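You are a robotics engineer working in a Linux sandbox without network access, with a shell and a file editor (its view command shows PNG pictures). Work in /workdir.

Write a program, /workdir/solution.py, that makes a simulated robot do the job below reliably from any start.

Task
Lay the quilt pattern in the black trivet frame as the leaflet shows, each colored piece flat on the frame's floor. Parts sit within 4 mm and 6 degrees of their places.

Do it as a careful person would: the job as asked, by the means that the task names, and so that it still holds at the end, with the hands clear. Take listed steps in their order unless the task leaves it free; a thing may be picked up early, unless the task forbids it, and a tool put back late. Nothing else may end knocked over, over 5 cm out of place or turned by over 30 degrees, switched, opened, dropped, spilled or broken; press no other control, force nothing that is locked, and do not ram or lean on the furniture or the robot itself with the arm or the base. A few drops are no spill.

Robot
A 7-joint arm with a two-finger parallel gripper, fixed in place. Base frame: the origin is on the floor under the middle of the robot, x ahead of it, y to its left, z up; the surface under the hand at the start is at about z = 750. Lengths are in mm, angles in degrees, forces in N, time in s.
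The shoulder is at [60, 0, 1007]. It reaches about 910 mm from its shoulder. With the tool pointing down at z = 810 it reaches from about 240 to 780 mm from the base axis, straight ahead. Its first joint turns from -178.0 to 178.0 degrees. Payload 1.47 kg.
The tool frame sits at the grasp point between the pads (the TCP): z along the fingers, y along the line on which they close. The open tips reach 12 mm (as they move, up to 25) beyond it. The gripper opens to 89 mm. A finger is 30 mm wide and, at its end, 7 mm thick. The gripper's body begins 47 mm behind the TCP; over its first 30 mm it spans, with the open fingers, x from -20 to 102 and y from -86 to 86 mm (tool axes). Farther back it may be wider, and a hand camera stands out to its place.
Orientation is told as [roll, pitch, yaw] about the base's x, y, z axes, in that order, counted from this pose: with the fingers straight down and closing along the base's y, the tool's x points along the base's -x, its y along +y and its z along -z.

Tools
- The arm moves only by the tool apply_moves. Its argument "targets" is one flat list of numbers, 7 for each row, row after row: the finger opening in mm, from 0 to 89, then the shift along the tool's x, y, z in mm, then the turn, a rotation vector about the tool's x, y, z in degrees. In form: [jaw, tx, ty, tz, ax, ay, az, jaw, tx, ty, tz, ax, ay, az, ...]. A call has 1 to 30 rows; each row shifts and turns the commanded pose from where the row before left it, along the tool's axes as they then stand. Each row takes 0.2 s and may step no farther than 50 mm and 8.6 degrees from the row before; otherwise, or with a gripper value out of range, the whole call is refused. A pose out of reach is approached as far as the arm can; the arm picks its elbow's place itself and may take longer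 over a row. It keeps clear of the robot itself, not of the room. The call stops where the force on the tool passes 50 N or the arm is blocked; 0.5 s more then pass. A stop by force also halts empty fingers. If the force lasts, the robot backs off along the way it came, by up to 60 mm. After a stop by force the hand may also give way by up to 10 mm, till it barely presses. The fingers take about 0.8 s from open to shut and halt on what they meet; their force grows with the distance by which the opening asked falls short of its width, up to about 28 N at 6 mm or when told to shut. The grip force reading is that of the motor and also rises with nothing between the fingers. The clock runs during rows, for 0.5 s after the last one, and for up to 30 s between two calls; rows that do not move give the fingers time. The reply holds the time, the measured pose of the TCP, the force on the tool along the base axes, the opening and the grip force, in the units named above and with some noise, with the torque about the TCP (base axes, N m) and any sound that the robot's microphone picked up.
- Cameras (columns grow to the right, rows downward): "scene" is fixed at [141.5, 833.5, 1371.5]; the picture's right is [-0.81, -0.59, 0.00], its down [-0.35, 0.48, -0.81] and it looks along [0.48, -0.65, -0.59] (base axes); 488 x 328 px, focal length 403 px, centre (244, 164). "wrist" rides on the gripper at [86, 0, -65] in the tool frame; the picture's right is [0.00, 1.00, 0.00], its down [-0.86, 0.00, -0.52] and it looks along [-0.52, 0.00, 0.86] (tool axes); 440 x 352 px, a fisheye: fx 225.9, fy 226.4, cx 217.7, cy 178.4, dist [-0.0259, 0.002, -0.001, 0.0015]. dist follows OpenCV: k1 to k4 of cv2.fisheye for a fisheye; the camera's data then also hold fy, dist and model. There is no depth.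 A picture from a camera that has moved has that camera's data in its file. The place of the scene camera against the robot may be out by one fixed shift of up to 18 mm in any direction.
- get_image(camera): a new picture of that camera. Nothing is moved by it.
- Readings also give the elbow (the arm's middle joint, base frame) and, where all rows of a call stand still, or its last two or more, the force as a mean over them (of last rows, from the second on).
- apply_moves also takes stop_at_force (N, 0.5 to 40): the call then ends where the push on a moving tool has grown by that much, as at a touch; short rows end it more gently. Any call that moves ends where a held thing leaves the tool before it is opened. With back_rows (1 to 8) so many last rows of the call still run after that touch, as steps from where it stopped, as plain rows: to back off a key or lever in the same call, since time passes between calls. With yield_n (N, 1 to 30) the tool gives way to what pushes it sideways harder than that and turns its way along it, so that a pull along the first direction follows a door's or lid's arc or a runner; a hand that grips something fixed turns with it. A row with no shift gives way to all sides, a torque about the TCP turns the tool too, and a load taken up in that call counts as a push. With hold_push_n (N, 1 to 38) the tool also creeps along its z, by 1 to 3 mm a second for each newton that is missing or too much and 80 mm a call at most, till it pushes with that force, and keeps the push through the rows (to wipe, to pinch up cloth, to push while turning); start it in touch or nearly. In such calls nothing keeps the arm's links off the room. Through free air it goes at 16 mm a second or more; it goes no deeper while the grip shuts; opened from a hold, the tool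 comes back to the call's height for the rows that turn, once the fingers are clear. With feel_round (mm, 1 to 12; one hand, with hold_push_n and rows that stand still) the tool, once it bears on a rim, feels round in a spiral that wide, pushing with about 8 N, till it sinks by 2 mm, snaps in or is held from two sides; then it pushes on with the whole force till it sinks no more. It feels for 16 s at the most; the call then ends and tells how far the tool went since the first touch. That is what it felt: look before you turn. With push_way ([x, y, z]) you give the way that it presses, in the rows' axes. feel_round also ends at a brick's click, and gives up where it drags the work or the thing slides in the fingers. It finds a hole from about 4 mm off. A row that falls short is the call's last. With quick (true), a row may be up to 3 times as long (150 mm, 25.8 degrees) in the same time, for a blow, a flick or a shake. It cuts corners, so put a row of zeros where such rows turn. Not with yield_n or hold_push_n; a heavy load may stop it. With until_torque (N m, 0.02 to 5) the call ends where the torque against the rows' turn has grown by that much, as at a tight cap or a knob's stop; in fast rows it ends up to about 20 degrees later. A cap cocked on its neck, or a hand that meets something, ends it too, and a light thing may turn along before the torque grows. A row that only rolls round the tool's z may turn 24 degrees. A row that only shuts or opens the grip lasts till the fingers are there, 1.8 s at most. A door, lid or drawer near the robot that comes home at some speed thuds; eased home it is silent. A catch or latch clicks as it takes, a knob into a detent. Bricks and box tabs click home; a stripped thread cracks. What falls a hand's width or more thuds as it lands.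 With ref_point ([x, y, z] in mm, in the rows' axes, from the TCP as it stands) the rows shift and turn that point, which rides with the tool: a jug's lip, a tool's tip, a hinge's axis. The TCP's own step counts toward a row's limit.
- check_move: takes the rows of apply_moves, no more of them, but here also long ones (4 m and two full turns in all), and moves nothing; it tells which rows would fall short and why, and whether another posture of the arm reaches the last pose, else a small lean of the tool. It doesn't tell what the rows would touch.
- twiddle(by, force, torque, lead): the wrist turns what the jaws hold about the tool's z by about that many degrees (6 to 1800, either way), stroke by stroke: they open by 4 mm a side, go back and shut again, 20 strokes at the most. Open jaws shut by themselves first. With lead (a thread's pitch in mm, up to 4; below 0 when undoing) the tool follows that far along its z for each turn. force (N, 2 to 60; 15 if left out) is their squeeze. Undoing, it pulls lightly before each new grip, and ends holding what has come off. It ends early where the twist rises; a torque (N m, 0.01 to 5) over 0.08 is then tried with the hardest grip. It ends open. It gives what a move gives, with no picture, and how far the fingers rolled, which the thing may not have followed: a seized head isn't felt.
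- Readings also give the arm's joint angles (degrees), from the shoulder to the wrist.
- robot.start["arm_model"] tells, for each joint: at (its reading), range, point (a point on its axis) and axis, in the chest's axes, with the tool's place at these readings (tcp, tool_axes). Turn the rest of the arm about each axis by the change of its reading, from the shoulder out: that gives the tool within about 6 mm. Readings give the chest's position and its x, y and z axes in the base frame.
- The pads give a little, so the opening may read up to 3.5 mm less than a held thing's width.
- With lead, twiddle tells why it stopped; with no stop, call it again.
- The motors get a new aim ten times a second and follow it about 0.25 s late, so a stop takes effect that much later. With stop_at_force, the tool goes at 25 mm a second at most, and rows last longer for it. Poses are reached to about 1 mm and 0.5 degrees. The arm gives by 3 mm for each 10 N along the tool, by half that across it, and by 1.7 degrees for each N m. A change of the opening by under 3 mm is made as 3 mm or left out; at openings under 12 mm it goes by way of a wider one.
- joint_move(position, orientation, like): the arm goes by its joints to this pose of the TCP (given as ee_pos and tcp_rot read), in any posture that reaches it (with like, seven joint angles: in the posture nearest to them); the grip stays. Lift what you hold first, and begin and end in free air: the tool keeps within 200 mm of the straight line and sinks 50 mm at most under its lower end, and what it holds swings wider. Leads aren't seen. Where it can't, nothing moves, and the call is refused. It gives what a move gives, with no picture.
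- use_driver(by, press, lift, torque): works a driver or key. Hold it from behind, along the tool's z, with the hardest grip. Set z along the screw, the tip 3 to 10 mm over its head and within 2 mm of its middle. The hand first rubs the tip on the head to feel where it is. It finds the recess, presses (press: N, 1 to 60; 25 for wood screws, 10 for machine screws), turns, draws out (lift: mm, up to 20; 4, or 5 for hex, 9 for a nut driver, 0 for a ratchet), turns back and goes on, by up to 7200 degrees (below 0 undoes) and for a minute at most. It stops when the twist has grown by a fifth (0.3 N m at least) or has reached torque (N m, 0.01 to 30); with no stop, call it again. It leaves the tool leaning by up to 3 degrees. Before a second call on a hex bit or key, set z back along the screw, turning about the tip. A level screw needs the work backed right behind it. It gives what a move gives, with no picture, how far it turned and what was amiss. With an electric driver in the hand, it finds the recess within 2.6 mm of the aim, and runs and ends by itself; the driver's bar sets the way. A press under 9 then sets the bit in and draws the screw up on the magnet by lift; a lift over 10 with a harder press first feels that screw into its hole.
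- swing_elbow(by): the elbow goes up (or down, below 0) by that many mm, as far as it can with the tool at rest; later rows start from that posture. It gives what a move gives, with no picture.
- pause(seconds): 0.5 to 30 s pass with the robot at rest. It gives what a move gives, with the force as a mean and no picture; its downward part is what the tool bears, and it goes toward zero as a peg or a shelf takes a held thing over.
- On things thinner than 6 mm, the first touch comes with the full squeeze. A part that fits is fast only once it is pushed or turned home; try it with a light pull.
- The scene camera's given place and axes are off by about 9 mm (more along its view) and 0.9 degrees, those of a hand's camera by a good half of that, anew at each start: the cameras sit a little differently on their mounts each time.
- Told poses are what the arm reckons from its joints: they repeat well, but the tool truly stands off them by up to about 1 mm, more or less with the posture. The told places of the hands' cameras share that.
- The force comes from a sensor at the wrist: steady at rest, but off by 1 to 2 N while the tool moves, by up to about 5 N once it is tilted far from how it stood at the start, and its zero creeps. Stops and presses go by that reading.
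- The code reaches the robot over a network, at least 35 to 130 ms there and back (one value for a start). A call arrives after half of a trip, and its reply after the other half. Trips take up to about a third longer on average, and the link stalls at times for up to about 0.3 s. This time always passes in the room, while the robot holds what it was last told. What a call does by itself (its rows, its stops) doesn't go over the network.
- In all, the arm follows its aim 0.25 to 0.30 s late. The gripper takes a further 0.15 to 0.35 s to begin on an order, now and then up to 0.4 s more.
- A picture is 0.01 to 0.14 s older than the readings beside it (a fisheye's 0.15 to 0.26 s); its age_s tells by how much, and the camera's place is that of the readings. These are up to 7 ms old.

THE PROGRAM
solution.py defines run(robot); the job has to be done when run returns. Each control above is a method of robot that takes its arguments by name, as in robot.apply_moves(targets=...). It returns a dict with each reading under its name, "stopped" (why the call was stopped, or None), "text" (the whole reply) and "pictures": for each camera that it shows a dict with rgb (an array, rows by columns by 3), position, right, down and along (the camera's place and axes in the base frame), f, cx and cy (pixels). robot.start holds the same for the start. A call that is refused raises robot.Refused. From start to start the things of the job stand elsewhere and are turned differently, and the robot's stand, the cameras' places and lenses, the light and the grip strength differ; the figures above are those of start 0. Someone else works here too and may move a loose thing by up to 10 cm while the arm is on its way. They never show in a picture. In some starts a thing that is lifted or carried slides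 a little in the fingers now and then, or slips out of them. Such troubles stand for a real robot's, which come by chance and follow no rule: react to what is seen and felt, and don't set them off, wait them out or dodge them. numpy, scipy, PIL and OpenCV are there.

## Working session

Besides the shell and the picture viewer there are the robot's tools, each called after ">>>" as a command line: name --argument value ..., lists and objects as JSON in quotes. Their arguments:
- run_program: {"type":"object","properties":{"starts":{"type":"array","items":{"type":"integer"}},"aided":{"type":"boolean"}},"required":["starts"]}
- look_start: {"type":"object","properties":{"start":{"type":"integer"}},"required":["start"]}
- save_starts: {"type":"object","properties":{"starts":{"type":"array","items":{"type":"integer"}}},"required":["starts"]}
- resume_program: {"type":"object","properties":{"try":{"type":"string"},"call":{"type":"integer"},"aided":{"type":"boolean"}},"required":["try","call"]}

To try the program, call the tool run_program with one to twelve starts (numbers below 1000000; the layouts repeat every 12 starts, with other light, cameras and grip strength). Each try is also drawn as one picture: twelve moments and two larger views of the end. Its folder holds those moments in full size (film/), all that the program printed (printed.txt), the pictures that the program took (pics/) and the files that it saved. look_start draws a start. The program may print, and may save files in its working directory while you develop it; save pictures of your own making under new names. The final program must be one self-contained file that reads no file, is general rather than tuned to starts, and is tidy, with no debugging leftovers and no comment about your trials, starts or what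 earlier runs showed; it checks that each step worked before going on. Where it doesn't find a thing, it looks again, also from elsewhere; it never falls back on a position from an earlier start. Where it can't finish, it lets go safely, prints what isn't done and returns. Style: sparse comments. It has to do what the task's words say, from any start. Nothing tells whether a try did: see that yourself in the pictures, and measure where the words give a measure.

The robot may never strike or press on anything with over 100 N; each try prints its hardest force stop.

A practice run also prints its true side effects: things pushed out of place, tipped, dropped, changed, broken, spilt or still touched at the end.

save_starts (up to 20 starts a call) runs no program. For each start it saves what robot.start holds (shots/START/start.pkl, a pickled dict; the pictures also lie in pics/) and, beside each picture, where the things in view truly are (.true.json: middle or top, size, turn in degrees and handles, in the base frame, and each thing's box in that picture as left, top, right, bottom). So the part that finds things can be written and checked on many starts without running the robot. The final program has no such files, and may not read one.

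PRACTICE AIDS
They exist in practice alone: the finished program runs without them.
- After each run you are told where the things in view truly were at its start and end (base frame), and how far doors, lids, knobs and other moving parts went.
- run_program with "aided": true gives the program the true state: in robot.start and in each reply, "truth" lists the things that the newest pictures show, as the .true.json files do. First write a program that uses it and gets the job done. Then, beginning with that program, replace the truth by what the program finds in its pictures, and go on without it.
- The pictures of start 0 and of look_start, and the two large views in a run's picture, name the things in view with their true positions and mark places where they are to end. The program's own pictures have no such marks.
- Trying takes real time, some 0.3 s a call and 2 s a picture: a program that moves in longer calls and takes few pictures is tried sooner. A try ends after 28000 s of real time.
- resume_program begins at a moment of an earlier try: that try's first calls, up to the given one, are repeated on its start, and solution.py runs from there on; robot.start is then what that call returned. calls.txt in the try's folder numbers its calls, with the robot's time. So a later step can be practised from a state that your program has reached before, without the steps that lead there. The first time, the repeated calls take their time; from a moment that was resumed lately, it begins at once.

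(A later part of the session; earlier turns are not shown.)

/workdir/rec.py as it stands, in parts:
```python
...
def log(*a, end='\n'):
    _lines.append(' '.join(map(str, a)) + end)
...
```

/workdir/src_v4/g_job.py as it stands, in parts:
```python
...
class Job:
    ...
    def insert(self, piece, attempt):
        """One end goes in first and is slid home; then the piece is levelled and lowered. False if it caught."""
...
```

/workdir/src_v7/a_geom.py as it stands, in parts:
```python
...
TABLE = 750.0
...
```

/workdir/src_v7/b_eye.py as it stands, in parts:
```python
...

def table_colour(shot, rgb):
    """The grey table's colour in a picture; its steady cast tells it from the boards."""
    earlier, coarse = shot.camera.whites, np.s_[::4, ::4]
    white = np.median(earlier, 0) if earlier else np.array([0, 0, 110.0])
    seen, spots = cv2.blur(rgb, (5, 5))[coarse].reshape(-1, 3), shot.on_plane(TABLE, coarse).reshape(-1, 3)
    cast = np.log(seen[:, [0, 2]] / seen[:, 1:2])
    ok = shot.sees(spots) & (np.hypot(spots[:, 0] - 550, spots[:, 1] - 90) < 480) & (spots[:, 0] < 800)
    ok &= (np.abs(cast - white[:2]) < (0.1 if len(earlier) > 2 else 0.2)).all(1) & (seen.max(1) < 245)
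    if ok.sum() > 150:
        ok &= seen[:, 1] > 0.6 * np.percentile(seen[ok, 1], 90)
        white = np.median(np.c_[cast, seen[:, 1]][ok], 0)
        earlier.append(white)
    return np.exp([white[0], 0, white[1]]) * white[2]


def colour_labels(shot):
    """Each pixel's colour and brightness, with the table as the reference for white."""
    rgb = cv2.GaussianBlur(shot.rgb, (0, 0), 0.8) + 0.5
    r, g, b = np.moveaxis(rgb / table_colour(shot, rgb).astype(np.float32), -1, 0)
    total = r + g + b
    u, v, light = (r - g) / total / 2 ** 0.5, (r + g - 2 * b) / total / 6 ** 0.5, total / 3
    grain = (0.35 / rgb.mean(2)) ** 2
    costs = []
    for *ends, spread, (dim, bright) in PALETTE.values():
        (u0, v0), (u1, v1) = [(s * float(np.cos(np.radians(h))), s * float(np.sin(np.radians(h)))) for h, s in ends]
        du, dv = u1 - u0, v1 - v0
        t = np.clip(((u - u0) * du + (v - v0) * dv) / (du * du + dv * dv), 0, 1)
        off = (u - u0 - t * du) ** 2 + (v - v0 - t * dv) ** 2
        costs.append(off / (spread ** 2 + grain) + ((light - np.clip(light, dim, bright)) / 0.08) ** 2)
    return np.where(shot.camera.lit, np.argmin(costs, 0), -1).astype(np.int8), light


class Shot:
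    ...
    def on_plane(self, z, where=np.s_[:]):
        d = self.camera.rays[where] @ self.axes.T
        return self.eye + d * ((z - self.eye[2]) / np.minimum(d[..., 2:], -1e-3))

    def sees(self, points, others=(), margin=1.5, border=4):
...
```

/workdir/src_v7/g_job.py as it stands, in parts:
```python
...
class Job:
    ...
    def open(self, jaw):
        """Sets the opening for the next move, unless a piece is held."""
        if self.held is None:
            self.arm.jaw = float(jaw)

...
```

```bash
cd /workdir && cat src/f_plan.py; cat t28.py t26.py mk.py
```

```text
DEEP, SHALLOW = 9.0, 5.5


def skin(box, step):
    """Points on a box's faces, at most `step` apart."""
    axes = [np.linspace(-h, h, int(np.ceil(2 * h / step)) + 1) for h in box.half]
    points = np.stack(np.meshgrid(*axes), -1).reshape(-1, 3)
    return box.world(points[(np.abs(points) > box.half - 1e-6).any(1)])


@functools.lru_cache(None)
def hand_points(jaw):
    """Points on the fingers, and on the rest of the hand and wrist."""
    boxes = hand_boxes(jaw) + [span((20, 104), (-32, 32), (-125, -47)), span((-50, 50), (-50, 50), (-290, -160))]
    return (np.vstack([skin(box, 4) for box in boxes[:2]] + [skin(box, 7.5) for box in boxes[2:4]]),
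            np.vstack([skin(box, 11) for box in boxes[4:8]] + [skin(box, 18) for box in boxes[8:]]))


def gap(points, obstacles):
    """The least distance of the points from the table and the obstacles."""
    least, middle = points[:, 2].min() - TABLE, points.mean(0)
    extent = np.linalg.norm(points - middle, axis=1).max()
    for box in obstacles:
        if box.distance(middle) - extent < least:
            least = min(least, box.distance(points).min())
    return float(least)


def apart(box, others):
    return all(other.distance(skin(box, 4)).min() > -4 for other in others if other.distance(box.c) < 90)


def room(pose, jaw, obstacles):
    """The free space round the hand; all but the fingers need 5 mm more."""
    p, R = pose
    ends, rest = hand_points(round(jaw))
    return min(gap(p + ends @ R.T, obstacles), gap(p + rest @ R.T, obstacles) - 5)


def backed(pose, by):
    return pose[0] - pose[1][:, 2] * by, pose[1]


def raised(pose, by):
    return pose[0] + Z * by, pose[1]


def holding(box, held):
    """The tool pose that puts a piece, which lies at `held` in the tool frame, where the box is."""
    R = box.R @ held.R.T
    return box.c - R @ held.c, R


def squared(held):
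    """The same cuboid in the tool frame, with its x axis along the tool's and its z axis against the tool's."""
    R = held.R if abs(held.R[0, 0]) > abs(held.R[0, 1]) else held.R @ rz(90)
    x, z = R[:, 0] * np.sign(R[0, 0]), -R[:, 2] * np.sign(R[2, 2])
    return Box(held.c, np.stack([x, np.cross(z, x), z], 1), held.half)


class Grasp:
    """A true grasp takes the top edge of a piece's sides squarely, as laying it needs."""

    def __init__(self, pose, width, jaw, true, aligned):
        self.pose, self.width, self.jaw, self.true, self.aligned = pose, width, jaw, true, aligned


def grasps(box, bite):
    """Ways to take a piece, the plainest first."""
    options = []
    for up, across in itertools.permutations(range(3), 2):
        top = box.R[:, up] * np.sign(box.R[2, up])
        along = 3 - up - across
        if top[2] < 0.55 or box.half[across] > 37:
            continue
        slack, spare = max(box.half[along] - 14, 0), np.clip(box.half[along] - 20, 0, 18)
        offsets = {0, -spare, spare, -slack, slack}
        for side, offset, pitch, roll, skew in itertools.product(
                (1, -1), offsets, (0, 15, -15, 28, -28, 40, -40), (0, 10, -10), (0, 15, -15, 30, -30)):
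            aligned = pitch == roll == skew == 0
            true = aligned and up == 2 and box.half[across] == box.half[1] and abs(offset) <= spare
            cost = abs(offset) / 40 + abs(pitch) / 15 + abs(roll) / 6 + abs(skew) / 12 + 3 * (not true)
            y = box.R[:, across] * side
            R = np.stack([np.cross(y, -top), y, -top], 1)
            cost += (across == 0) * 0.8 + 3 * (1 - top[2]) - 0.3 * R[:, 0] @ unit(box.c - SHOULDER)
            point = box.c + box.R[:, along] * offset + top * box.half[up]
            deepest = bite if true else DEEP if up == 2 else SHALLOW
            depths = [d for d in (DEEP, 7, SHALLOW) if d <= deepest] if aligned else (DEEP, 7)
            options.append((cost, R, point, top, 2 * box.half[[across, along]], (pitch, roll, skew), depths, true))
    for _, R, point, top, (width, length), (pitch, roll, skew), depths, true in sorted(options, key=lambda o: o[0]):
        R = R @ rz(skew) @ turn(X * roll) @ turn(Y * pitch)
        edge = np.array([-12 * np.sign(pitch), 0, tip_length(width) + 1 - np.cos(np.radians(pitch))])
        need = width + min(length, 30) * abs(np.sin(np.radians(skew))) * 1.2
        for depth, play in itertools.product(depths, (14, 7)):
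            pose = (point - top * depth - R @ edge, R)
            if not (reachable(*pose) and reachable(*backed(pose, 45))):
                break
            yield Grasp(pose, width, min(need + play, 89), true, pitch == roll == skew == 0)


def plan_grasp(box, bite, obstacles, skip):
    def free(grasp):
        jaws = (grasp.jaw, (grasp.jaw + grasp.width) / 2 + 1, grasp.width + 2)
        return (grasp.pose[1][2, 0] > -0.45
                and all(room(grasp.pose, jaw, obstacles) > 1 for jaw in jaws)
                and room(backed(grasp.pose, 25), grasp.jaw, obstacles) > 1)

    return next(itertools.islice(filter(free, grasps(box, bite)), skip, None), None)


def squeezed(box, pose):
    """Where a piece lies in the tool frame once the pads have squared it."""
    held = box.seen_from(*pose)
    k = int(np.abs(held.R[1]).argmax())
    y = held.R[:, k] * np.sign(held.R[1, k])
    fix = turn(unit(np.cross(y, Y)) * angle_between(y, Y))
    bite = Z * tip_length(0)
    return Box((bite + fix @ (held.c - bite)) * [1, 0, 1], fix @ held.R, held.half)


def free_spots(near, obstacles):
    """Bare places on the table within easy reach, the best first."""
    spots = np.array([polar(r, a, TABLE + 4) for r in range(300, 561, 20) for a in range(-48, 61, 3)])
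    spots = spots[spots[:, 0] > 330]
    space = np.min([box.distance(spots) for box in obstacles] + [np.full(len(spots), 115.0)], 0)
    return spots[np.argsort(np.linalg.norm(spots - near, axis=1) / 40 - space)]


def plan_set_down(held, near, obstacles, jaw, roll_over):
    """A tool pose that sets the held piece on the table: flat, tipped towards flat, or else as it lay."""
    k = 2 if roll_over else int(np.abs(held.R[2]).argmax())
    for spot in free_spots(near, obstacles)[:60:4]:
        for spin, sign in itertools.product((180, 135, 225, 90, 270), (1, -1)):
            face = held.R[:, k] * sign
            tilt = angle_between(face, Z)
            if tilt > 105:
                continue
            R = posed(spot, 0, spin)[1] @ turn(unit(np.cross(face, Z)) * min(tilt, 48))
            box = held.carried(np.zeros(3), R)
            pose = (np.array([*spot[:2], TABLE + box.rise]) - box.c, R)
            points = skin(held.carried(*pose), 8) + Z * 5
            if (reachable(*pose) and not wrist_straight(*pose) and R[2, 0] > -0.45
                    and room(raised(pose, 3), jaw, obstacles) > 1
                    and gap(points, [b.grown(15) for b in obstacles]) > 0):
                return pose
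    return None


def plan_press(box, way, obstacles):
    """A pose of the shut fingers on top of a piece, from which they can drag it along `way`.

    They press on its middle if they can, and on its nearest corner at the end of the arm's reach.
    """
    nearest = np.sign(box.local(SHOULDER)) * (box.half - 4)
    for share, spare in ((0, 6), (0.6, 6), (1, 6), (1, 3), (1, 0.5)):
        above = box.world(nearest * share) + Z * 100
        top = above - Z * box.entry(above, -Z)
        pitches = (0, 12, -12) if box.half[0] > 17 else (12, -12)
        turns = [posed(top, 0, spin)[1] @ turn(Y * pitch) for spin in spins(top, box.yaw) for pitch in pitches]
        for R in turns + [posed(top, outward)[1] for outward in (15, 28, 38, 46, 52, 57, 61)]:
            tips = hand_points(0)[0] @ R.T
            pose = (top - tips[tips[:, 2] < tips[:, 2].min() + 0.5].mean(0), R)
            if all(reachable(p, R, spare) and room((p + Z * 4, R), 0, obstacles) > 1
                   for p in (pose[0], pose[0] + way, backed(pose, 25)[0])):
                return pose
    return None


def plan_push(box, way, obstacles):
    """A pose of the shut fingers beside a piece, from which their back can push it along `way`."""
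    point = box.c - way * (box.half[1] + 11) + Z * (box.rise - SHALLOW + tip_length(0))
    pose = posed(point, 0, spins(point, heading(way) + 90)[0])
    return pose if reachable(*pose) and room(pose, 0, obstacles) > 1 else None


def plan_shove(box, obstacles):
    """The drag that brings a piece into the clear and nearer the robot."""
    higher = [o for o in obstacles if o.c[2] + o.rise > box.c[2] - box.rise + 3]
    points, inward = skin(box.grown(-1), 5), unit((SHOULDER - box.c) * [1, 1, 0])

    def space(way):
        return min([o.distance(points + way).min() for o in higher] + [22])

    def worth(way):
        if min(space(way * t) for t in (0.2, 0.4, 0.6, 0.8, 1)) < min(space(0), 2) - 1.5:
            return -100
        return space(way) + way @ inward * (0.6 if radius(box.c) > 620 else 0.02)

    return max((rz(box.yaw + angle) @ X * length for angle in range(0, 360, 15) for length in (12, 24, 45)), key=worth)
from dev import *
import sys,re,multiprocessing as mp
cv2.setNumThreads(1)
exec(build()); log=lambda *a,**k:None
def key(p):
    k=pattern_index[str(p)]
    return ('square inlay block',24) if k==16 else (('long' if k%2==0 else 'short')+' inlay log',round(2*p.half[0]))
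pattern_index={str(p):k for k,p in enumerate(pattern())}
class R: pass
def setup(run):
    L=record(run); P=pictures(L); T=open(f'runs/{run}/debug.txt').read()
    r=R(); r.start=L[0][2]; job=Job(r); cam=job.arm.camera
    shots=[Shot(cam,pic,rd) for i,pic,rd,_ in P]
    m=re.findall(r'calibrated \S+ \[([^\]]*)\] \[([^\]]*)\] (\S+)',T)[-1]
    cam.error=np.array(m[0].split(),float); job.frame=frame_at(np.array(m[1].split(),float),float(m[2]))
    truth=eval(re.search(r'TRUTH (.*)',T)[1])
    return job,shots,truth,P
def test(run):
    job,shots,truth,P=setup(run); out=[]
    job.leaflet=find_leaflet(shots[:10]); f=spot_frame(shots[:10],TABLE_MIDDLE,(280,480),job.leaflet)
    job.take_stock(shots[:10])
    out.append(f'{run} frame err {norm(f.c-job.frame.c):.0f} boards {[(b.half[:2]*2).round().tolist() for b in job.boards]}')
    tr={p:truth.get(key(p)) or {'centre':p.box.c if p.box else np.zeros(3)} for p in job.pieces}
    out.append('  sweep: '+', '.join(f'{str(p)[:-9]} {p.score:.2f} '+(f'{norm(p.box.c-tr[p]["centre"]):.0f}' if p.box else 'None') for p in job.pieces if p.box is None or p.score<1.45 or norm(p.box.c-tr[p]['centre'])>4))
    order=sorted(job.pieces[2:],key=lambda p:azimuth(np.array(tr[p]['centre']))); close=shots[-30:]; bad=[]; scores=[]
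    base={p:p.box for p in job.pieces}
    for k,p in enumerate(order):
        for q in job.pieces: q.box=base[q]
        job.refresh(close[2*k:2*k+2],np.array(tr[p]['centre'][:2],float),(190,190),p); scores.append(p.score)
        if p.box is None or p.score<1.55 or norm(p.box.c-tr[p]['centre'])>2.5: bad.append(f'{str(p)[:-9]} {p.score:.2f} '+(f'{norm(p.box.c-tr[p]["centre"]):.0f}' if p.box else 'None')+f' #{len(shots)-30+2*k}')
    out.append('  close: mean %.3f '%np.mean(scores)+', '.join(bad))
    return '\n'.join(out)
if __name__=='__main__':
    with mp.Pool(2) as pool:
        for o in pool.map(test,sorted(d[5:] for d in glob.glob('runs/031_start*'))): print(o)
from dev import *
import sys,re
exec(build()); log=print
run=sys.argv[1]; sel=list(map(int,sys.argv[2:]))
L=record(run); P=pictures(L); cam=Camera(L[0][2])
ims=[]
for k,(i,pic,r,_) in enumerate(P[:max(sel)+1]):
    s=Shot(cam,pic,r)
    if k not in sel: continue
    print(k,cam.whites[-1])
    im=np.ascontiguousarray(s.rgb[...,::-1].astype(np.uint8))
    lab=np.zeros_like(im); cols=dict(purple=(160,0,160),orange=(0,140,255),green=(0,200,0),cream=(200,255,255),blue=(255,0,0),pink=(200,150,255),teal=(180,180,0),yellow=(0,255,255),red=(0,0,255),board=(30,60,100),grey=(110,110,110))
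    for c,v in cols.items(): lab[s.mask(c)]=v
    ims+= [im,lab]
sheet(ims,4,'v/a.png')
import sys,re
from dev import build
parts, *extra = sys.argv[1:]
text = build(*([] if parts in ('all', 'final') else parts))
if parts == 'final': text = re.sub(r'(?m)^ *log\(.*\n', '', text)
open('solution.py', 'w').write(text + ''.join(open(f).read() for f in extra))
```

```bash
cd /workdir && cat src/g_job.py
```

```text
CARRY = TABLE + 80

# Offset from the frame, then the tool's spin, pitch and roll.
CALIBRATION_VIEWS = [
    ((-45, 55, 95), 180, 0, 0), ((-20, 0, 80), 180, 0, 25), ((-10, 0, 85), 105, 0, 0), ((0, 30, 85), 90, 32, 0),
    ((10, 0, 100), 35, 20, 0), ((-45, -55, 95), 180, 0, 0), ((-20, 0, 80), 180, 0, -25), ((-10, 0, 85), 255, 0, 0),
    ((0, -30, 85), 270, 32, 0), ((0, 0, 120), 325, 0, 0),
]


class Job:
    def __init__(self, robot):
        self.arm, self.pieces = Arm(robot), pattern()
        self.frame, self.boards, self.leaflet = None, [], []
        self.piece = self.held = None
        self.tops = []

    def boxes(self, *but):
        return [p.box for p in self.pieces if p.box is not None and p not in but]

    def obstacles(self, *but):
        frame = frame_parts(self.frame) if self.frame else []
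        return self.boards + self.leaflet + frame + self.boxes(*but)

    def in_frame(self, point):
        return self.frame is not None and np.abs(self.frame.local(point)[:2]).max() < INNER + 2

    def clear(self, waypoints):
        obstacles, load = self.obstacles(), skin(self.held, 12) if self.held else None
        for a, b in zip(waypoints, waypoints[1:]):
            for p, R in between(a, b, 30):
                if reach_left(p, R) < 1 or radius(p) < 250 or room((p, R), self.arm.jaw, obstacles) < 6:
                    return False
                if self.held and gap(p + load @ R.T, obstacles) < 6:
                    return False
        return True

    def travel(self, goal, rest=2):
        """Goes from free air to free air, by way of higher and nearer poses if the straight line isn't clear."""
        def drawn_in(pose, most, z):
            p = polar(min(radius(pose[0]), most), azimuth(pose[0]), max(pose[0][2], z))
            return p, pose[1]

        start = self.arm.aim
        routes = [[goal]] + [[drawn_in(start, most, z), drawn_in(goal, most, z), goal]
                             for most, z in ((900, CARRY + 10), (620, CARRY + 10), (520, CARRY + 50))]
        route = next((r for r in routes if self.clear([start] + r)), routes[-1])
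        return self.arm.go(*route, rest=rest)

    def open(self, jaw):
        """Sets the opening for the next move, unless a piece is held."""
        if self.held is None:
            self.arm.jaw = float(jaw)

    def look_from(self, pose):
        self.travel(pose)
        return self.arm.look()

    def views(self, point, yaw, height, apart):
        """Two poses that see a point from either side of a line through it, leaning out if it is far."""
        obstacles, base = self.obstacles(), np.array([*point[:2], TABLE + height])
        options = [(0, spin, 30) for spin in spins(point, yaw) + [180]]
        options += [(28, 180, back) for back in range(50, 300, 15)]
        for outward, spin, back in options:
            R = posed(base, outward, spin)[1]
            poses = [(base - unit(R[:, 0] * [1, 1, 0]) * back + R[:, 1] * side, R) for side in (-apart, apart)]
            if all(reachable(*pose) and room(pose, self.arm.jaw, obstacles) > 10 for pose in poses):
                return sorted(poses, key=lambda pose: norm(pose[0] - self.arm.aim[0]))
        return [posed(polar(330, azimuth(point) + side, base[2])) for side in (-8, 8)]

    def look_at(self, point, yaw, height=85, apart=42):
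        self.open(30)
        return [self.look_from(pose) for pose in self.views(point, yaw, height, apart)]

    def sweep(self, shift=0.0):
        self.open(89)
        far = [(590, 28, angle) for angle in (-30, -12, 6, 24, 42)]
        near = [(470, 0, angle) for angle in (46, 26, 6, -14, -34)]
        return [self.look_from(posed(polar(r + shift, angle + shift / 5, TABLE + 205), outward))
                for r, outward, angle in far + near]

    def tidy_posture(self):
        """The arm's own choice of posture creeps; this brings the elbow back up."""
        joints = self.arm.reading["joint angles"]
        if abs(joints[2]) > 50 or abs(joints[4]) > 70:
            pose = posed(polar(430, azimuth(self.arm.aim[0]), TABLE + 230))
            self.travel(pose)
            log('  posture', joints)
            self.arm.unfold(pose)

    def place_frame(self, frame):
        """Takes a new pose of the frame, along with what lies in it."""
        old = self.frame or frame_at(frame.c, -90)
        frame = frame_at(frame.c, old.yaw + wrap(frame.yaw - old.yaw, 90))
        for piece in self.pieces:
            if piece.box is not None and self.in_frame(piece.box.c):
                piece.box = piece.box.seen_from(old.c, old.R).carried(frame.c, frame.R)
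        self.frame = frame

    def calibrate(self):
        """Finds the camera's mount from views of the empty frame; False if the frame moved meanwhile."""
        self.arm.camera.error = np.zeros(6)
        shots = [self.look_from(posed(self.frame.c + [-20, 0, 150]))]
        self.place_frame(spot_frame(shots, self.frame.c[:2], (130, 130)))
        for offset, spin, pitch, roll in CALIBRATION_VIEWS:
            p, R = posed(self.frame.c + offset, 0, spin)
            pose = (p, R @ turn(Y * pitch) @ turn(X * roll))
            if reachable(*pose) and room(pose, self.arm.jaw, self.obstacles()) > 15:
                shots.append(self.look_from(pose))
        frame, share = fit_frame(self.frame, shots, calibrate=True, reaches=(20, 14, 8, 5, 2.5, 2, 1.5, 1.5))
        self.place_frame(frame)
        log('calibrated', share, self.arm.camera.error.round(2), self.frame.c.round(1), round(self.frame.yaw, 1))
        return share > 0.6

    def study(self):
        """Finds the frame, the leaflet, the boards and the pieces."""
        self.arm.unfold(posed(polar(430, 0, 1000)))
        for attempt in range(4):
            shots = self.sweep(-15 * attempt)
            self.leaflet = find_leaflet(shots)
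            self.place_frame(spot_frame(shots, TABLE_MIDDLE, (280, 480), self.leaflet))
            if self.calibrate() or self.calibrate():
                self.take_stock(shots)
                return True
        return False

    def take_stock(self, shots, wanted=None):
        self.leaflet = find_leaflet(shots) or self.leaflet
        self.boards = find_boards(shots)
        self.refresh(shots, TABLE_MIDDLE, TABLE_EXTENT, wanted)

    def track_frame(self, shots):
        """Follows the frame in these pictures, also if it has been moved."""
        laid = [p for p in self.pieces if p.laid]
        others = self.boxes(*laid) + [self.held.carried(s.p, s.R) for s in shots if self.held]
        frame, share = fit_frame(self.frame, shots, laid, others)
        if share < 0.7:
            guess = spot_frame(shots, self.frame.c[:2], (130, 130))
            guess = frame_at(guess.c, self.frame.yaw + wrap(guess.yaw - self.frame.yaw, 90))
            frame, share = max((frame, share), fit_frame(guess, shots, laid, others), key=lambda fit: fit[1])
        log('  frame %.2f' % share, (frame.c - self.frame.c)[:2].round(1), round(frame.yaw - self.frame.yaw, 2), end='')
        if share > 0.55:
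            self.place_frame(frame)
        return share > 0.55

    def find_frame(self):
        """Looks for the frame from higher up, then all over the table."""
        if self.track_frame(self.look_at(self.frame.c, azimuth(self.frame.c), 170, 50)):
            return True
        self.place_frame(spot_frame(self.sweep(), TABLE_MIDDLE, (280, 480), self.leaflet))
        return self.track_frame(self.look_at(self.frame.c, azimuth(self.frame.c), 130, 50))

    def refresh(self, shots, middle, extent, wanted=None):
        """Looks anew for the wanted piece, for lost ones and for those whose poses the pictures deny."""
        def stale(piece):
            if piece.box is None or piece is wanted:
                return True
            near = closest(shots, piece.box, 2)
            return len(near) > 1 and overlap(piece.box, piece.colour, near, self.obstacles(piece))[0] < 0.4

        loose = [p for p in self.pieces if not p.laid and p is not self.piece]
        for colour in dict.fromkeys(p.colour for p in loose if stale(p)):
            group = [p for p in loose if p.colour == colour and (stale(p) or len(closest(shots, p.box, 3)) > 2)]
            self.assign(group, shots, middle, extent, wanted)

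    def assign(self, group, shots, middle, extent, wanted):
        """Gives pieces of one colour the poses that together explain the pictures best."""
        colour, others = group[0].colour, self.obstacles(*group)
        fixed = [p.box for p in self.pieces if p.box and p not in group and (p.laid or p.colour == colour)]
        hiding = self.leaflet + [p.box.grown(2.5) for p in self.pieces if p.box in fixed and p.colour == colour]
        found = sightings(group, shots, middle, extent, hiding, others, wanted)
        for piece in group:
            near = closest(shots, piece.box, 4) if piece.box else []
            if len(near) > 1:
                found.append((piece, *judge(piece.box, colour, near, others), near))
        near = closest(shots, wanted.home(self.frame), 4) if wanted in group else []
        if len(near) > 1:
            found.append((wanted, *self.fit_in_slot(wanted, near, others), near))
        options = {piece: [(1.05, None, 0, [])] for piece in group}
        for piece, score, box, near in found:
            if apart(box, fixed):
                options[piece].append((score - 0.4 * doubt(box, colour, near, hiding, others), box, score, near))
        choices = [choice for choice in itertools.product(*options.values())
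                   if all(apart(a[1], [b[1]]) for a, b in itertools.combinations(choice, 2) if a[1] and b[1])]
        for piece, (worth, box, score, near) in zip(group, max(choices, key=lambda c: sum(o[0] for o in c))):
            if box:
                levels = (FLOOR, FLOOR + THICK) if self.in_frame(box.c) else (0, 8)
                box = settled(score, box, colour, near, others, np.add(levels, TABLE))
            piece.score, piece.box = worth, box
            log('   see', piece, '%.2f' % worth, box and (box.c.round(1), round(box.yaw), round(box.tilt)), [round(float(o[0]), 2) for o in options[piece][1:]])

    def fit_in_slot(self, piece, shots, others):
        """The slot fixes the piece's lengthwise place, which like-coloured neighbours would blur."""
        return levelled(piece.home(self.frame), piece.colour, shots, others, TABLE + FLOOR, lengthwise=0.05)

    def locate(self, piece, around):
        """Looks at a piece from close by, searching further afield if it isn't there."""
        for attempt in range(6):
            if piece.box is None and around is None:
                shots = self.sweep(10 - 10 * attempt)
                self.track_frame(closest(shots, self.frame, 2) or shots)
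                self.take_stock(shots, piece)
                if piece.box is None:
                    continue
            known = piece.box is not None
            middle = piece.box.c if known else around
            if known:
                shots = self.look_at(middle, piece.box.yaw + 35 * attempt, 85 + 9 * attempt, 42 - 4 * attempt)
            else:
                shots = self.look_at(middle, azimuth(middle), 170, 50)
            if self.frame.distance(middle) < 60:
                self.track_frame(shots)
            self.refresh(shots, middle[:2], (190, 190), piece)
            around = None
            if known and piece.box and norm(piece.box.c - middle) < 35 and piece.score > 1.45 - 0.12 * attempt:
                return True
        return False

    def pick(self, piece, grasp):
        """Takes the piece and lifts it; False if that failed."""
        arm = self.arm
        self.open(grasp.jaw)
        if not self.travel(backed(grasp.pose, 36)):
            return False
        filled, stray = overlap(piece.box, piece.colour, [arm.look()], self.obstacles(piece))
        log('pick', piece, 'true', grasp.true, grasp.aligned, 'lean', attitude(*grasp.pose)[0].round(), round(attitude(*grasp.pose)[1]), 'jaw', round(grasp.jaw), 'fill %.2f %.2f' % (filled, stray))
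        if filled < 0.7 or stray > 0.3:
            return False
        if not (arm.go(backed(grasp.pose, 17), step=12) and arm.go(grasp.pose, step=3.5, stop_at_force=5)
                and arm.correct(grasp.pose, stop_at_force=5)):
            log('  blocked', (arm.pose[0] - grasp.pose[0]).round(1), arm.reading['stopped'])
            arm.go(backed(arm.aim, 40), step=15)
            return False
        taken, pose = arm.pinch(grasp.width), arm.pose
        held = squeezed(piece.box, pose)
        log('  width', arm.width, taken or 'MISSED', arm.reading['grip_force'], 'err', (pose[0] - grasp.pose[0]).round(1), arm.reading['contact_force'], 'held', held.c.round(1))
        if not taken:
            arm.grip(max(grasp.jaw, arm.width + 6))
            arm.go(backed(arm.aim, 40), step=15)
            return False
        self.piece, self.held, piece.box, piece.proud = piece, held, None, False
        low = held.carried(*pose)
        lift = CARRY - 40 - min(low.c[2] - low.rise, pose[0][2] - 35)
        arm.go(raised(arm.aim, 8), step=4)
        up = raised(arm.aim, max(lift - 8, 10))
        arm.go(up if reachable(*up, spare=1) else backed(arm.aim, 45), step=15)
        return self.still_held()

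    def still_held(self):
        if self.arm.reading["stopped"]:
            self.arm.follow([], rest=2)
        if not self.arm.squeezing:
            log('  LOST at', self.arm.pose[0].round(), self.arm.reading['clock'])
            self.piece = self.held = None
        return self.held is not None

    def see_held(self, shot):
        """Measures how the piece lies between the pads; False if it isn't seen about where it was taken."""
        colour, expected = self.piece.colour, self.held.carried(shot.p, shot.R)
        box, edges = fit_box(expected, colour, [shot], [], (4, 0.5, 1, 0.5, 1.5, 0.5), (2.5, 2, 1.5))
        log('  held %.2f %.2f' % (edges, overlap(box, colour, [shot], [])[0]), box.offset_from(expected).round(1))
        if edges < 0.45 or overlap(box, colour, [shot], [])[0] < 0.25:
            return False
        self.held = squared(box.seen_from(shot.p, shot.R))
        return True

    def held_well(self):
        """Whether the grip leaves the fingers room when the piece goes in."""
        if self.piece.roomy:
            fits = self.bite() < THICK - 1 and abs(self.held.c[0]) < self.held.half[0] - 17
        else:
            fits = self.bite() < 7.5
        return fits and self.held.tilt < 5

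    def bite(self):
        """How far the finger ends reach down the held piece's sides."""
        return THICK / 2 - self.held.local(Z * tip_length(self.arm.width))[2]

    def let_go(self, jaw):
        self.piece.box = upright(self.held.carried(*self.arm.pose))
        self.piece = self.held = None
        self.arm.grip(jaw, rest=2)
        self.arm.go(backed(self.arm.aim, 18), step=6)

    def set_down(self, roll_over=False):
        """Puts the piece on a bare part of the table, to be taken again."""
        arm, jaw = self.arm, 2 * np.abs(self.held.R[1]) @ self.held.half + (4 if roll_over else 8)
        near = (arm.aim[0] + self.frame.c) / 2
        pose = plan_set_down(self.held, near, self.obstacles(), jaw, roll_over)
        pose = pose or plan_set_down(self.held, near, [], jaw, False)
        self.travel(raised(pose, 40), rest=0)
        if self.still_held():
            arm.go(raised(pose, 14), step=12)
            arm.go(raised(pose, -8), step=2, stop_at_force=3)
            log('  set down', roll_over, pose[0].round(), (arm.pose[0] - pose[0]).round(1), arm.reading['contact_force'], arm.reading['joint angles'])
            arm.shift(Z * 1.2)
            self.let_go(jaw)
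            arm.go(raised(backed(arm.aim, 20), 25), step=20)

    def goal(self, piece):
        """The piece's place, turned so that the camera is on the side away from the robot."""
        home = piece.home(self.frame)
        turns = (0, 90, 180, 270) if piece.half[0] == piece.half[1] else (0, 180)
        boxes = [Box(home.c, home.R @ rz(a), home.half) for a in turns]
        return min(boxes, key=lambda box: abs(attitude(*holding(box, self.held))[1] - 180))

    def hover(self, piece, height, strict):
        """Holds the piece over its place and checks on the frame and on the grip."""
        for _ in range(4):
            before = self.goal(piece)
            self.travel(raised(holding(before, self.held), height))
            if not self.still_held():
                return False
            shot = self.arm.look()
            firm = (self.see_held(shot) or not strict) and self.held_well()
            if not self.track_frame([shot]):
                if not (self.find_frame() and self.still_held()):
                    return False
            elif norm(self.goal(piece).c - before.c) < 12:
                return firm
        return False

    def slide_in(self, piece, attempt):
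        """Beside its place, one end goes in first and is slid home; then the other is lowered. False if it caught."""
        arm, goal, length = self.arm, self.goal(piece), piece.half[0]
        last = self.pieces[self.pieces.index(piece) - 1].home(self.frame)
        end = (1 if goal.local(last.c)[0] > 0 else -1) * (-1) ** attempt
        forward, aside = goal.R[:, 0] * end, -18 * piece.outward(self.frame)

        def barrier(point):
            return RIM - FLOOR if np.abs(self.frame.local(point)[:2]).max() > INNER - 2 else THICK

        low, high = barrier(goal.c + forward * length), barrier(goal.c - forward * length)
        pitch = max(np.degrees(np.arctan((high - low + 6) / (2 * length))), 1.0)
        pivot = np.array([end * length, 0, 3 - THICK / 2])

        def pose(along, z, tilt):
            R = goal.R @ turn(Y * end * tilt)
            middle = goal.world(pivot) + aside + forward * along + Z * z - R @ pivot
            return holding(Box(middle, R, goal.half), self.held)

        above, inside = pose(-2.5, THICK + 3, pitch), pose(-2.5, low - 3.3, pitch)
        arm.go(above, step=6)
        arm.correct(above, within=0.7)
        zero = arm.force
        if not (arm.go(inside, step=2.5, stop_at_force=4) and arm.correct(inside, stop_at_force=4)):
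            log('  CAUGHT going in', (arm.pose[0] - inside[0]).round(1))
            return False
        shift, twist = arm.aim[0] - inside[0], arm.aim[1] @ inside[1].T

        def move(along, z, tilt, force=12):
            p, R = pose(along, z, tilt)
            return arm.go((p + shift, twist @ R), step=2.2, stop_at_force=force)

        for along in np.arange(1.2, 6, 0.8):
            move(along, low - 3.3, pitch)
            push = (zero - arm.force) @ forward
            if push > 2.2:
                break
        along -= push / 5
        if move(along, min(low - 3.3, high - 4), 0):
            move(along - 0.5, -2, 0, force=5)
            log('  slid', round(along, 1), round(push, 1), ((arm.pose[0] - pose(0, 0, 0)[0]) @ np.array([forward, aside / 18, Z]).T).round(1), arm.force)
            if (arm.pose[0] - pose(0, 0, 0)[0])[2] < 2.5:
                return arm.shift(Z * 0.3)
        log('  CAUGHT lowering')
        arm.shift(-1.5 * forward)
        return False

    def lower_in(self, piece, attempt):
        """The last pieces have play to spare: they go straight down until the fingers meet the quilt."""
        arm, goal = self.arm, self.goal(piece)
        p, R = holding(goal, self.held)
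        p = p - 2.5 * piece.outward(self.frame) + goal.R @ rz(110 * attempt) @ X * (1.3 if attempt else 0)
        above = raised((p, R), THICK + 3)
        arm.go(above, step=6)
        arm.correct(above)
        arm.shift(-Z * (THICK + 5 - self.bite()), step=2, stop_at_force=7)
        log('  lowered', (goal.R.T @ (arm.pose[0] - p - Z * self.bite())).round(1), arm.force, 'CAUGHT' * int((arm.pose[0] - p)[2] >= self.bite() + 2.5))
        return (arm.pose[0] - p)[2] < self.bite() + 2.5 and arm.shift(Z * 1.2)

    def lay(self, piece, tried):
        """Puts the held piece into the frame, or back on the table if it won't go."""
        self.held, insert = squared(self.held), self.slide_in if piece.roomy else self.lower_in
        for attempt in range(tried, tried + 3):
            if not all(self.hover(piece, height, tried < 2) for height in (55, 24)):
                break
            if insert(piece, attempt) and self.still_held():
                self.let_go(2 * piece.half[1] + 5)
                piece.box = Box([*piece.box.c[:2], TABLE + FLOOR + THICK / 2], rz(piece.box.yaw), piece.half)
                return True
            self.arm.shift(Z * 30, step=6)
            if not self.still_held():
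                break
        if self.held:
            self.set_down()
        return False

    def poise(self, pose, height):
        """Brings the shut fingers to rest over a pose."""
        self.open(0)
        if norm(self.arm.aim[0] - pose[0]) > 35:
            self.travel(backed(pose, 30))
        self.arm.go(raised(pose, height), step=8, rest=3)
        self.arm.correct(raised(pose, height), within=0.7)

    def push(self, piece, way, distance):
        """Pushes the piece along with the back of the shut fingers, if they fit in beside it."""
        arm, pose = self.arm, plan_push(piece.box, way, self.obstacles())
        if pose is None:
            return
        self.poise(pose, SHALLOW + 5)
        if arm.shift(-Z * (SHALLOW + 5), step=3, stop_at_force=4):
            start = arm.pose[0]
            arm.shift(way * (distance + 5.5), step=3, stop_at_force=6)
            gone = np.clip((arm.pose[0] - start) @ way - 4, 0, max(distance, 0))
            log('  push %.1f of %.1f' % ((arm.pose[0] - pose[0]) @ way - 4, distance), (start - pose[0]).round(1), arm.reading['contact_force'], arm.reading['stopped'] and 'STOP')
            piece.box = piece.box.carried(way * gone, np.eye(3))
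            arm.shift(-way * 3.5, step=4)
        arm.shift(Z * (SHALLOW + 8), step=7)

    def drag(self, piece, way, force=4.0):
        """Presses the shut fingers on the piece and draws it along; gives the height that they end at."""
        arm, pose = self.arm, plan_press(piece.box, way, self.obstacles(piece))
        if pose is None:
            log('  NO PRESS')
            return np.inf
        self.poise(pose, 7)
        zero, top = arm.force[2], np.inf
        if not arm.shift(-Z * 12, step=1.5, stop_at_force=3):
            for _ in range(4):
                lack = force - (arm.force[2] - zero)
                if lack < 0.8 or not arm.shift(-Z * min(lack / 3, 1.3)):
                    break
            log('  press', (arm.pose[0] - pose[0]).round(1), arm.force, 'way', way.round(1), end='')
            if way.any():
                arm.shift(way, step=3, stop_at_force=14)
            log(' ->', (arm.pose[0] - pose[0] - way).round(1), arm.force)
            top = arm.pose[0][2] + (hand_points(0)[0] @ arm.pose[1][2]).min()
        arm.shift(Z * 6, step=3)
        arm.go(raised(backed(arm.aim, 22), 8), step=15)
        return top

    def stands_proud(self, top):
        """Whether a piece's top, as felt, lies above those of the pieces laid so far."""
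        return top > (np.median(self.tops) + 0.9 if self.tops else TABLE + FLOOR + THICK + 1.8)

    def in_slot(self, piece):
        home, box = piece.home(self.frame), piece.box
        along, across, up = np.abs(home.local(box.c))
        return along < 7 and across < 30 and up < 9 and box.tilt < 35 \
            and abs(wrap(box.yaw - home.yaw, 90 if piece.half[0] == piece.half[1] else 180)) < 12

    def seat(self, piece, tolerance):
        """Moves a piece that lies in its slot home against its neighbour, and checks it by touch and sight."""
        home, outward = piece.home(self.frame), piece.outward(self.frame)
        if piece.proud:
            way = (home.c - piece.box.c + 3 * unit(piece.box.R[:, 2] * [1, 1, 0])) * [1, 1, 0]
        else:
            if outward.any():
                self.push(piece, outward, (home.c - piece.box.c) @ outward)
            way = outward * ((home.c - piece.box.c) @ outward + 4)
        top = self.drag(piece, way)
        piece.box, piece.proud = home, self.stands_proud(top)
        shots = self.look_at(home.c, home.yaw, 80, 32)
        if self.track_frame(shots):
            home = piece.home(self.frame)
            piece.score, piece.box = self.fit_in_slot(piece, shots, self.obstacles(piece))
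            miss, twist = (home.c - piece.box.c) * [1, 1, 0], wrap(piece.box.yaw - home.yaw, 180)
            opening = miss @ outward + abs(np.radians(twist)) * piece.half[0]
            piece.laid = piece.score > 1.25 and not piece.proud and opening < tolerance and norm(miss) < 3.2
            self.tops += [top] * int(piece.laid)
            log('  laid', piece, piece.laid, 'score %.2f along %.1f across %.1f twist %.1f open %.1f top %.1f' % (piece.score, miss @ home.R[:, 0], miss @ outward, twist, opening, top - TABLE - FLOOR - THICK), 't', self.arm.reading['clock'])

    def do(self, piece):
        around, misses, nudges, tried = None, 0, 0, 0
        for _ in range(14):
            self.tidy_posture()
            if not self.locate(piece, around):
                break
            around, obstacles = piece.box.c, self.obstacles(piece)
            if self.in_slot(piece) and nudges < 2:
                nudges += 1
                self.seat(piece, 1.2 + 0.6 * nudges)
            else:
                grasp = plan_grasp(piece.box, DEEP if piece.roomy else SHALLOW, obstacles, misses % 3 * 5)
                misses += 1
                if grasp is None or misses % 4 == 0:
                    log('SHOVE', piece)
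                    self.drag(piece, plan_shove(piece.box, obstacles))
                elif self.pick(piece, grasp):
                    if not grasp.true:
                        self.set_down(grasp.aligned)
                    elif self.lay(piece, tried):
                        self.seat(piece, 1.2)
                    around, misses, nudges, tried = self.arm.pose[0], 0, 0, tried + grasp.true
            if piece.laid:
                break
        return piece.laid

    def check_quilt(self):
        """Presses each piece down once more, since later ones may have tipped it, and looks at the whole."""
        for piece in self.pieces:
            piece.box = piece.home(self.frame)
        for piece in reversed(self.pieces):
            piece.laid = any(not self.stands_proud(self.drag(piece, np.zeros(3), force)) for force in (4, 12))
        shots = self.look_at(self.frame.c, azimuth(self.frame.c), 140, 45)
        if self.track_frame(shots) or self.find_frame():
            for piece in self.pieces:
                filled = overlap(piece.home(self.frame), piece.colour, shots, self.obstacles(piece))[0]
                log('  check', piece, piece.laid, '%.2f' % filled)
                piece.laid = piece.laid and filled > 0.4

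    def withdraw(self):
        if self.held:
            self.set_down()
        self.open(60)
        self.travel(posed(polar(400, azimuth(self.arm.aim[0]), TABLE + 230)))


def run(robot):
    job = Job(robot)
    try:
        if job.study() and all(job.do(piece) for piece in job.pieces):
            job.check_quilt()
    except robot.Refused as refusal:
        print("A move was refused:", refusal)
    job.withdraw()
    missing = [str(piece) for piece in job.pieces if not piece.laid]
    print("Not laid: " + ", ".join(missing) if missing else "The quilt is laid.")
```

```bash
cd /workdir && cat dev.py && ls runs | tail -30 && OMP_NUM_THREADS=1 python3 t26.py 031_start30 0 1 2 3 6 7
```

```text
import pickle,glob,numpy as np,cv2
np.set_printoptions(precision=2,suppress=True,linewidth=200)
def build(*parts):
    return ''.join(open(f).read() for f in sorted(glob.glob('/workdir/src/*.py')) if not parts or f.split('/')[-1][0] in parts)
def load(s,run='006'):
    L=pickle.load(open(f'/workdir/runs/{run}_start{s}/log.pkl','rb'))
    out=[];last=None;truth=None
    for t,r in L:
        if t=='truth': truth=r; continue
        if 'ee_pos' in r: last=r
        elif 'pictures' in r and 'wrist' in r['pictures']: out.append((t,r['pictures']['wrist'],last,r.get('truth')))
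    return out,truth
def record(name):
    return pickle.load(open(f'/workdir/runs/{name}/log.pkl','rb'))
def things(r):
    t=r.get('truth') or []
    return t['things'] if isinstance(t,dict) else t
def pictures(L):
    out=[];last=L[0][2]
    for i,(n,kw,r) in enumerate(L):
        if 'ee_pos' in r: last=r
        if n=='get_image' and 'wrist' in r['pictures']: out.append((i,r['pictures']['wrist'],last,things(r)))
    return out
def overlay(shot,boxes,centre,size=60,zoom=5,marks=(),gamma=.8):
    u=np.clip(shot.project(np.array(centre,float)).round().astype(int)-size,0,shot.camera.size-2*size)
    im=(np.clip(shot.rgb[u[1]:u[1]+2*size,u[0]:u[0]+2*size,::-1]/255,0,1)**gamma*255).astype(np.uint8)
    im=cv2.resize(im,None,fx=zoom,fy=zoom,interpolation=cv2.INTER_CUBIC)
    px=lambda uv:np.round(((uv-u+.5)*zoom-.5)*16).astype(np.int32)
    for b in boxes:
        C=b.world(np.array([[x,y,z] for x in (-1,1) for y in (-1,1) for z in (-1,1)])*b.half);e=b.local(shot.eye)
        for i in range(8):
            for k,bit in enumerate((4,2,1)):
                if not i&bit:
                    sg=[1 if i&q else -1 for q in (4,2,1)]
                    if any(sg[a]*e[a]>b.half[a] for a in range(3) if a!=k):
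                        cv2.polylines(im,[px(shot.project(np.linspace(C[i],C[i|bit],12)))],False,(255,255,255),1,cv2.LINE_AA,4)
    for m in marks:
        for uv,w in zip(m.uv,m.weight): cv2.circle(im,tuple(px(uv)),32,(0,255,0) if w>.5 else (0,0,255),-1,cv2.LINE_AA,4)
    return im
def sheet(ims,cols,path='v/a.png'):
    ims=list(ims)+[ims[0]*0]*(-len(ims)%cols)
    cv2.imwrite(path,np.vstack([np.hstack(ims[k:k+cols]) for k in range(0,len(ims),cols)]))
024_start17
024_start18
024_start19
024_start20
024_start21
024_start22
024_start23
025_start1
026_start24
026_start25
026_start26
026_start27
026_start28
026_start29
026_start30
026_start31
026_start32
026_start33
026_start34
026_start35
027_start30
031_start30
031_start42
031_start44
031_start57
031_start61
031_start64
031_start77
031_start79
031_start83
0 [-0.01 -0.09 99.99]
1 [-0.01 -0.09 99.24]
2 [ -0.03  -0.04 111.19]
3 [-0.04 -0.04 90.68]
6 [ -0.06  -0.   113.77]
7 [ -0.05  -0.02 137.35]
```

View /workdir/v/a.png

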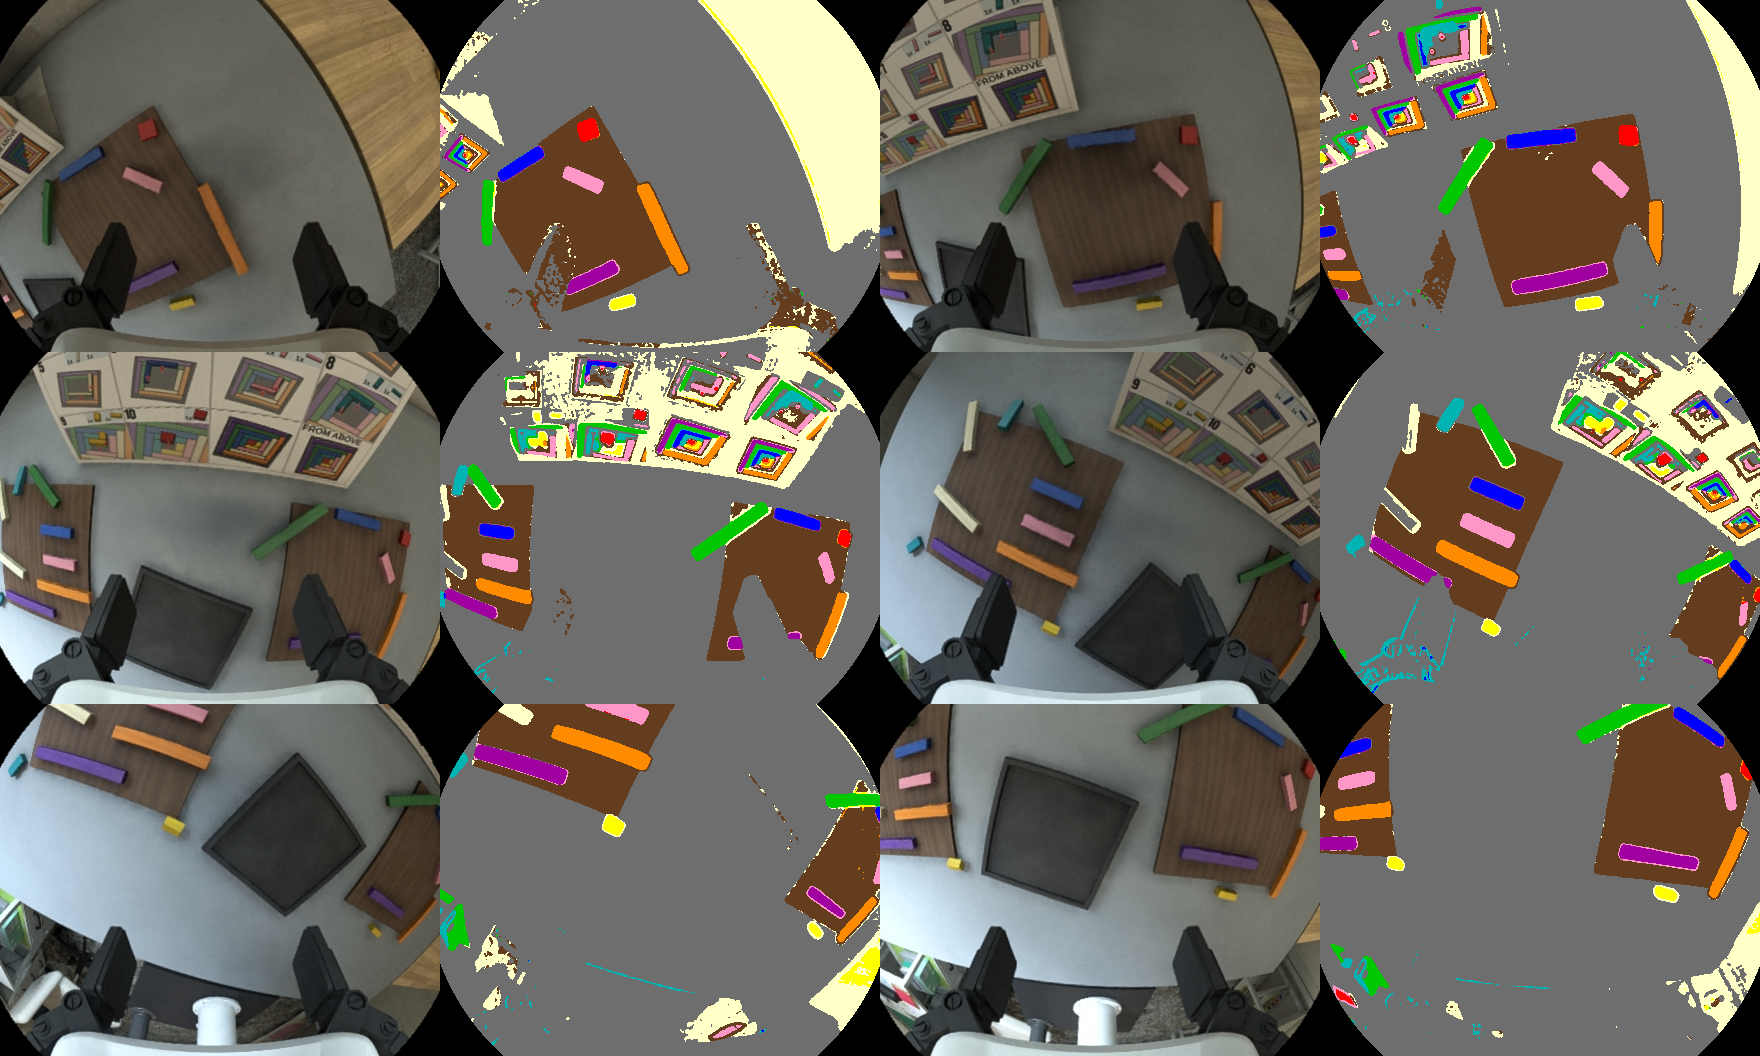

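```bash
cd /workdir && cp -r src src_v8 && cat ed.py && python3 - <<'E'
s=open('src/b_eye.py').read()
a=s.index('def table_colour'); b=s.index('def colour_labels')
new='''def table_colour(shot, rgb):
    """The grey table's colour all over a picture; its cast, which lamps vary a little, tells it from the boards."""
    earlier, coarse = shot.camera.whites, np.s_[::4, ::4]
    white = np.median(earlier, 0) if earlier else np.array([0, 0, 110.0])
    seen, spots = cv2.blur(rgb, (5, 5))[coarse], shot.on_plane(TABLE, coarse)
    cast, level = np.log(seen[..., [0, 2]] / seen[..., 1:2]), seen[..., 1]
    ok = shot.sees(spots) & (np.hypot(spots[..., 0] - 550, spots[..., 1] - 90) < 480) & (spots[..., 0] < 800)
    ok &= (np.abs(cast - white[:2]) < (0.1 if len(earlier) > 2 else 0.2)).all(-1) & (seen.max(-1) < 245)
    if ok.sum() > 150:
        ok &= level > 0.6 * np.percentile(level[ok], 90)
        white = np.median(np.dstack([cast, level])[ok], 0)
        earlier.append(white)
    near = cv2.GaussianBlur(np.dstack([cast - white[:2], np.ones_like(level)]) * ok[..., None], (0, 0), 12)
    cast = white[:2] + near[..., :2] / (near[..., 2:] + 0.02)
    return cv2.resize(np.exp(np.insert(cast, 1, 0, axis=2)) * white[2], rgb.shape[1::-1])


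'''
open('src/b_eye.py','w').write(s[:a]+new+s[b:])
E
OMP_NUM_THREADS=1 python3 t28.py
```

```text
def sub(path, a, b):
    path='/workdir/src/'+[f for f in __import__('os').listdir('/workdir/src') if f.startswith(path)][0]
    s=open(path).read(); assert s.count(a)==1,(path,a,s.count(a)); open(path,'w').write(s.replace(a,b))
def cut(path, a, b, new):
    path='/workdir/src/'+[f for f in __import__('os').listdir('/workdir/src') if f.startswith(path)][0]
    s=open(path).read(); i=s.index(a); j=s.index(b,i) if b else len(s); open(path,'w').write(s[:i]+new+s[j:])
031_start30 frame err 3 boards [[252.0, 250.0], [248.0, 240.0]]
  sweep: cream 104 1.05 None, cream 88 1.05 None, teal 40 1.05 None
  close: mean 1.704 teal 56 1.55 1 #43
031_start42 frame err 3 boards [[252.0, 250.0], [250.0, 250.0]]
  sweep: cream 104 1.39 1
  close: mean 1.657 teal 56 1.63 3 #43
031_start44 frame err 2 boards [[250.0, 248.0], [252.0, 252.0]]
  sweep: cream 104 1.05 None, cream 88 1.05 None
  close: mean 1.650 orange 136 1.36 1 #27, green 104 1.64 3 #35, orange 120 1.37 5 #43, cream 104 1.47 3 #45
031_start57 frame err 1 boards [[253.0, 250.0], [254.0, 250.0]]
  sweep: teal 56 1.79 5
  close: mean 1.739 orange 120 1.35 5 #41
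031_start61 frame err 5 boards [[254.0, 250.0], [250.0, 248.0]]
  sweep: orange 120 1.22 1, cream 104 1.28 1, cream 88 1.45 1
  close: mean 1.689 orange 136 1.43 1 #23, orange 120 1.50 1 #41, cream 104 1.05 None #47
031_start64 frame err 2 boards [[254.0, 250.0], [252.0, 251.0]]
  sweep: 
  close: mean 1.743 
031_start77 frame err 1 boards [[251.0, 251.0], [250.0, 250.0]]
  sweep: cream 88 1.19 93, teal 40 1.05 None
  close: mean 1.703 green 120 1.42 4 #31, orange 120 1.44 1 #41
031_start79 frame err 54 boards [[252.0, 250.0], [250.0, 248.0]]
  sweep: teal 56 1.87 6
  close: mean 1.736 
031_start83 frame err 5 boards [[252.0, 248.0], [250.0, 250.0]]
  sweep: teal 56 1.78 5
  close: mean 1.648 orange 120 1.27 1 #41, teal 56 1.58 3 #47
```

```bash
cd /workdir && OMP_NUM_THREADS=1 python3 t26.py 031_start44 3 4 6 27 43 45 && cp v/a.png v/b.png && OMP_NUM_THREADS=1 python3 t26.py 031_start30 3 4 5 6
```

```text
3 [ -0.03  -0.   101.04]
4 [ -0.05   0.02 110.77]
6 [ -0.07   0.07 129.29]
27 [  0.    -0.05 105.42]
43 [ -0.07   0.08 196.36]
45 [ -0.07   0.08 180.32]
3 [-0.04 -0.04 90.68]
4 [ -0.04  -0.04 103.94]
5 [ -0.06  -0.   100.29]
6 [ -0.06  -0.   113.77]
```

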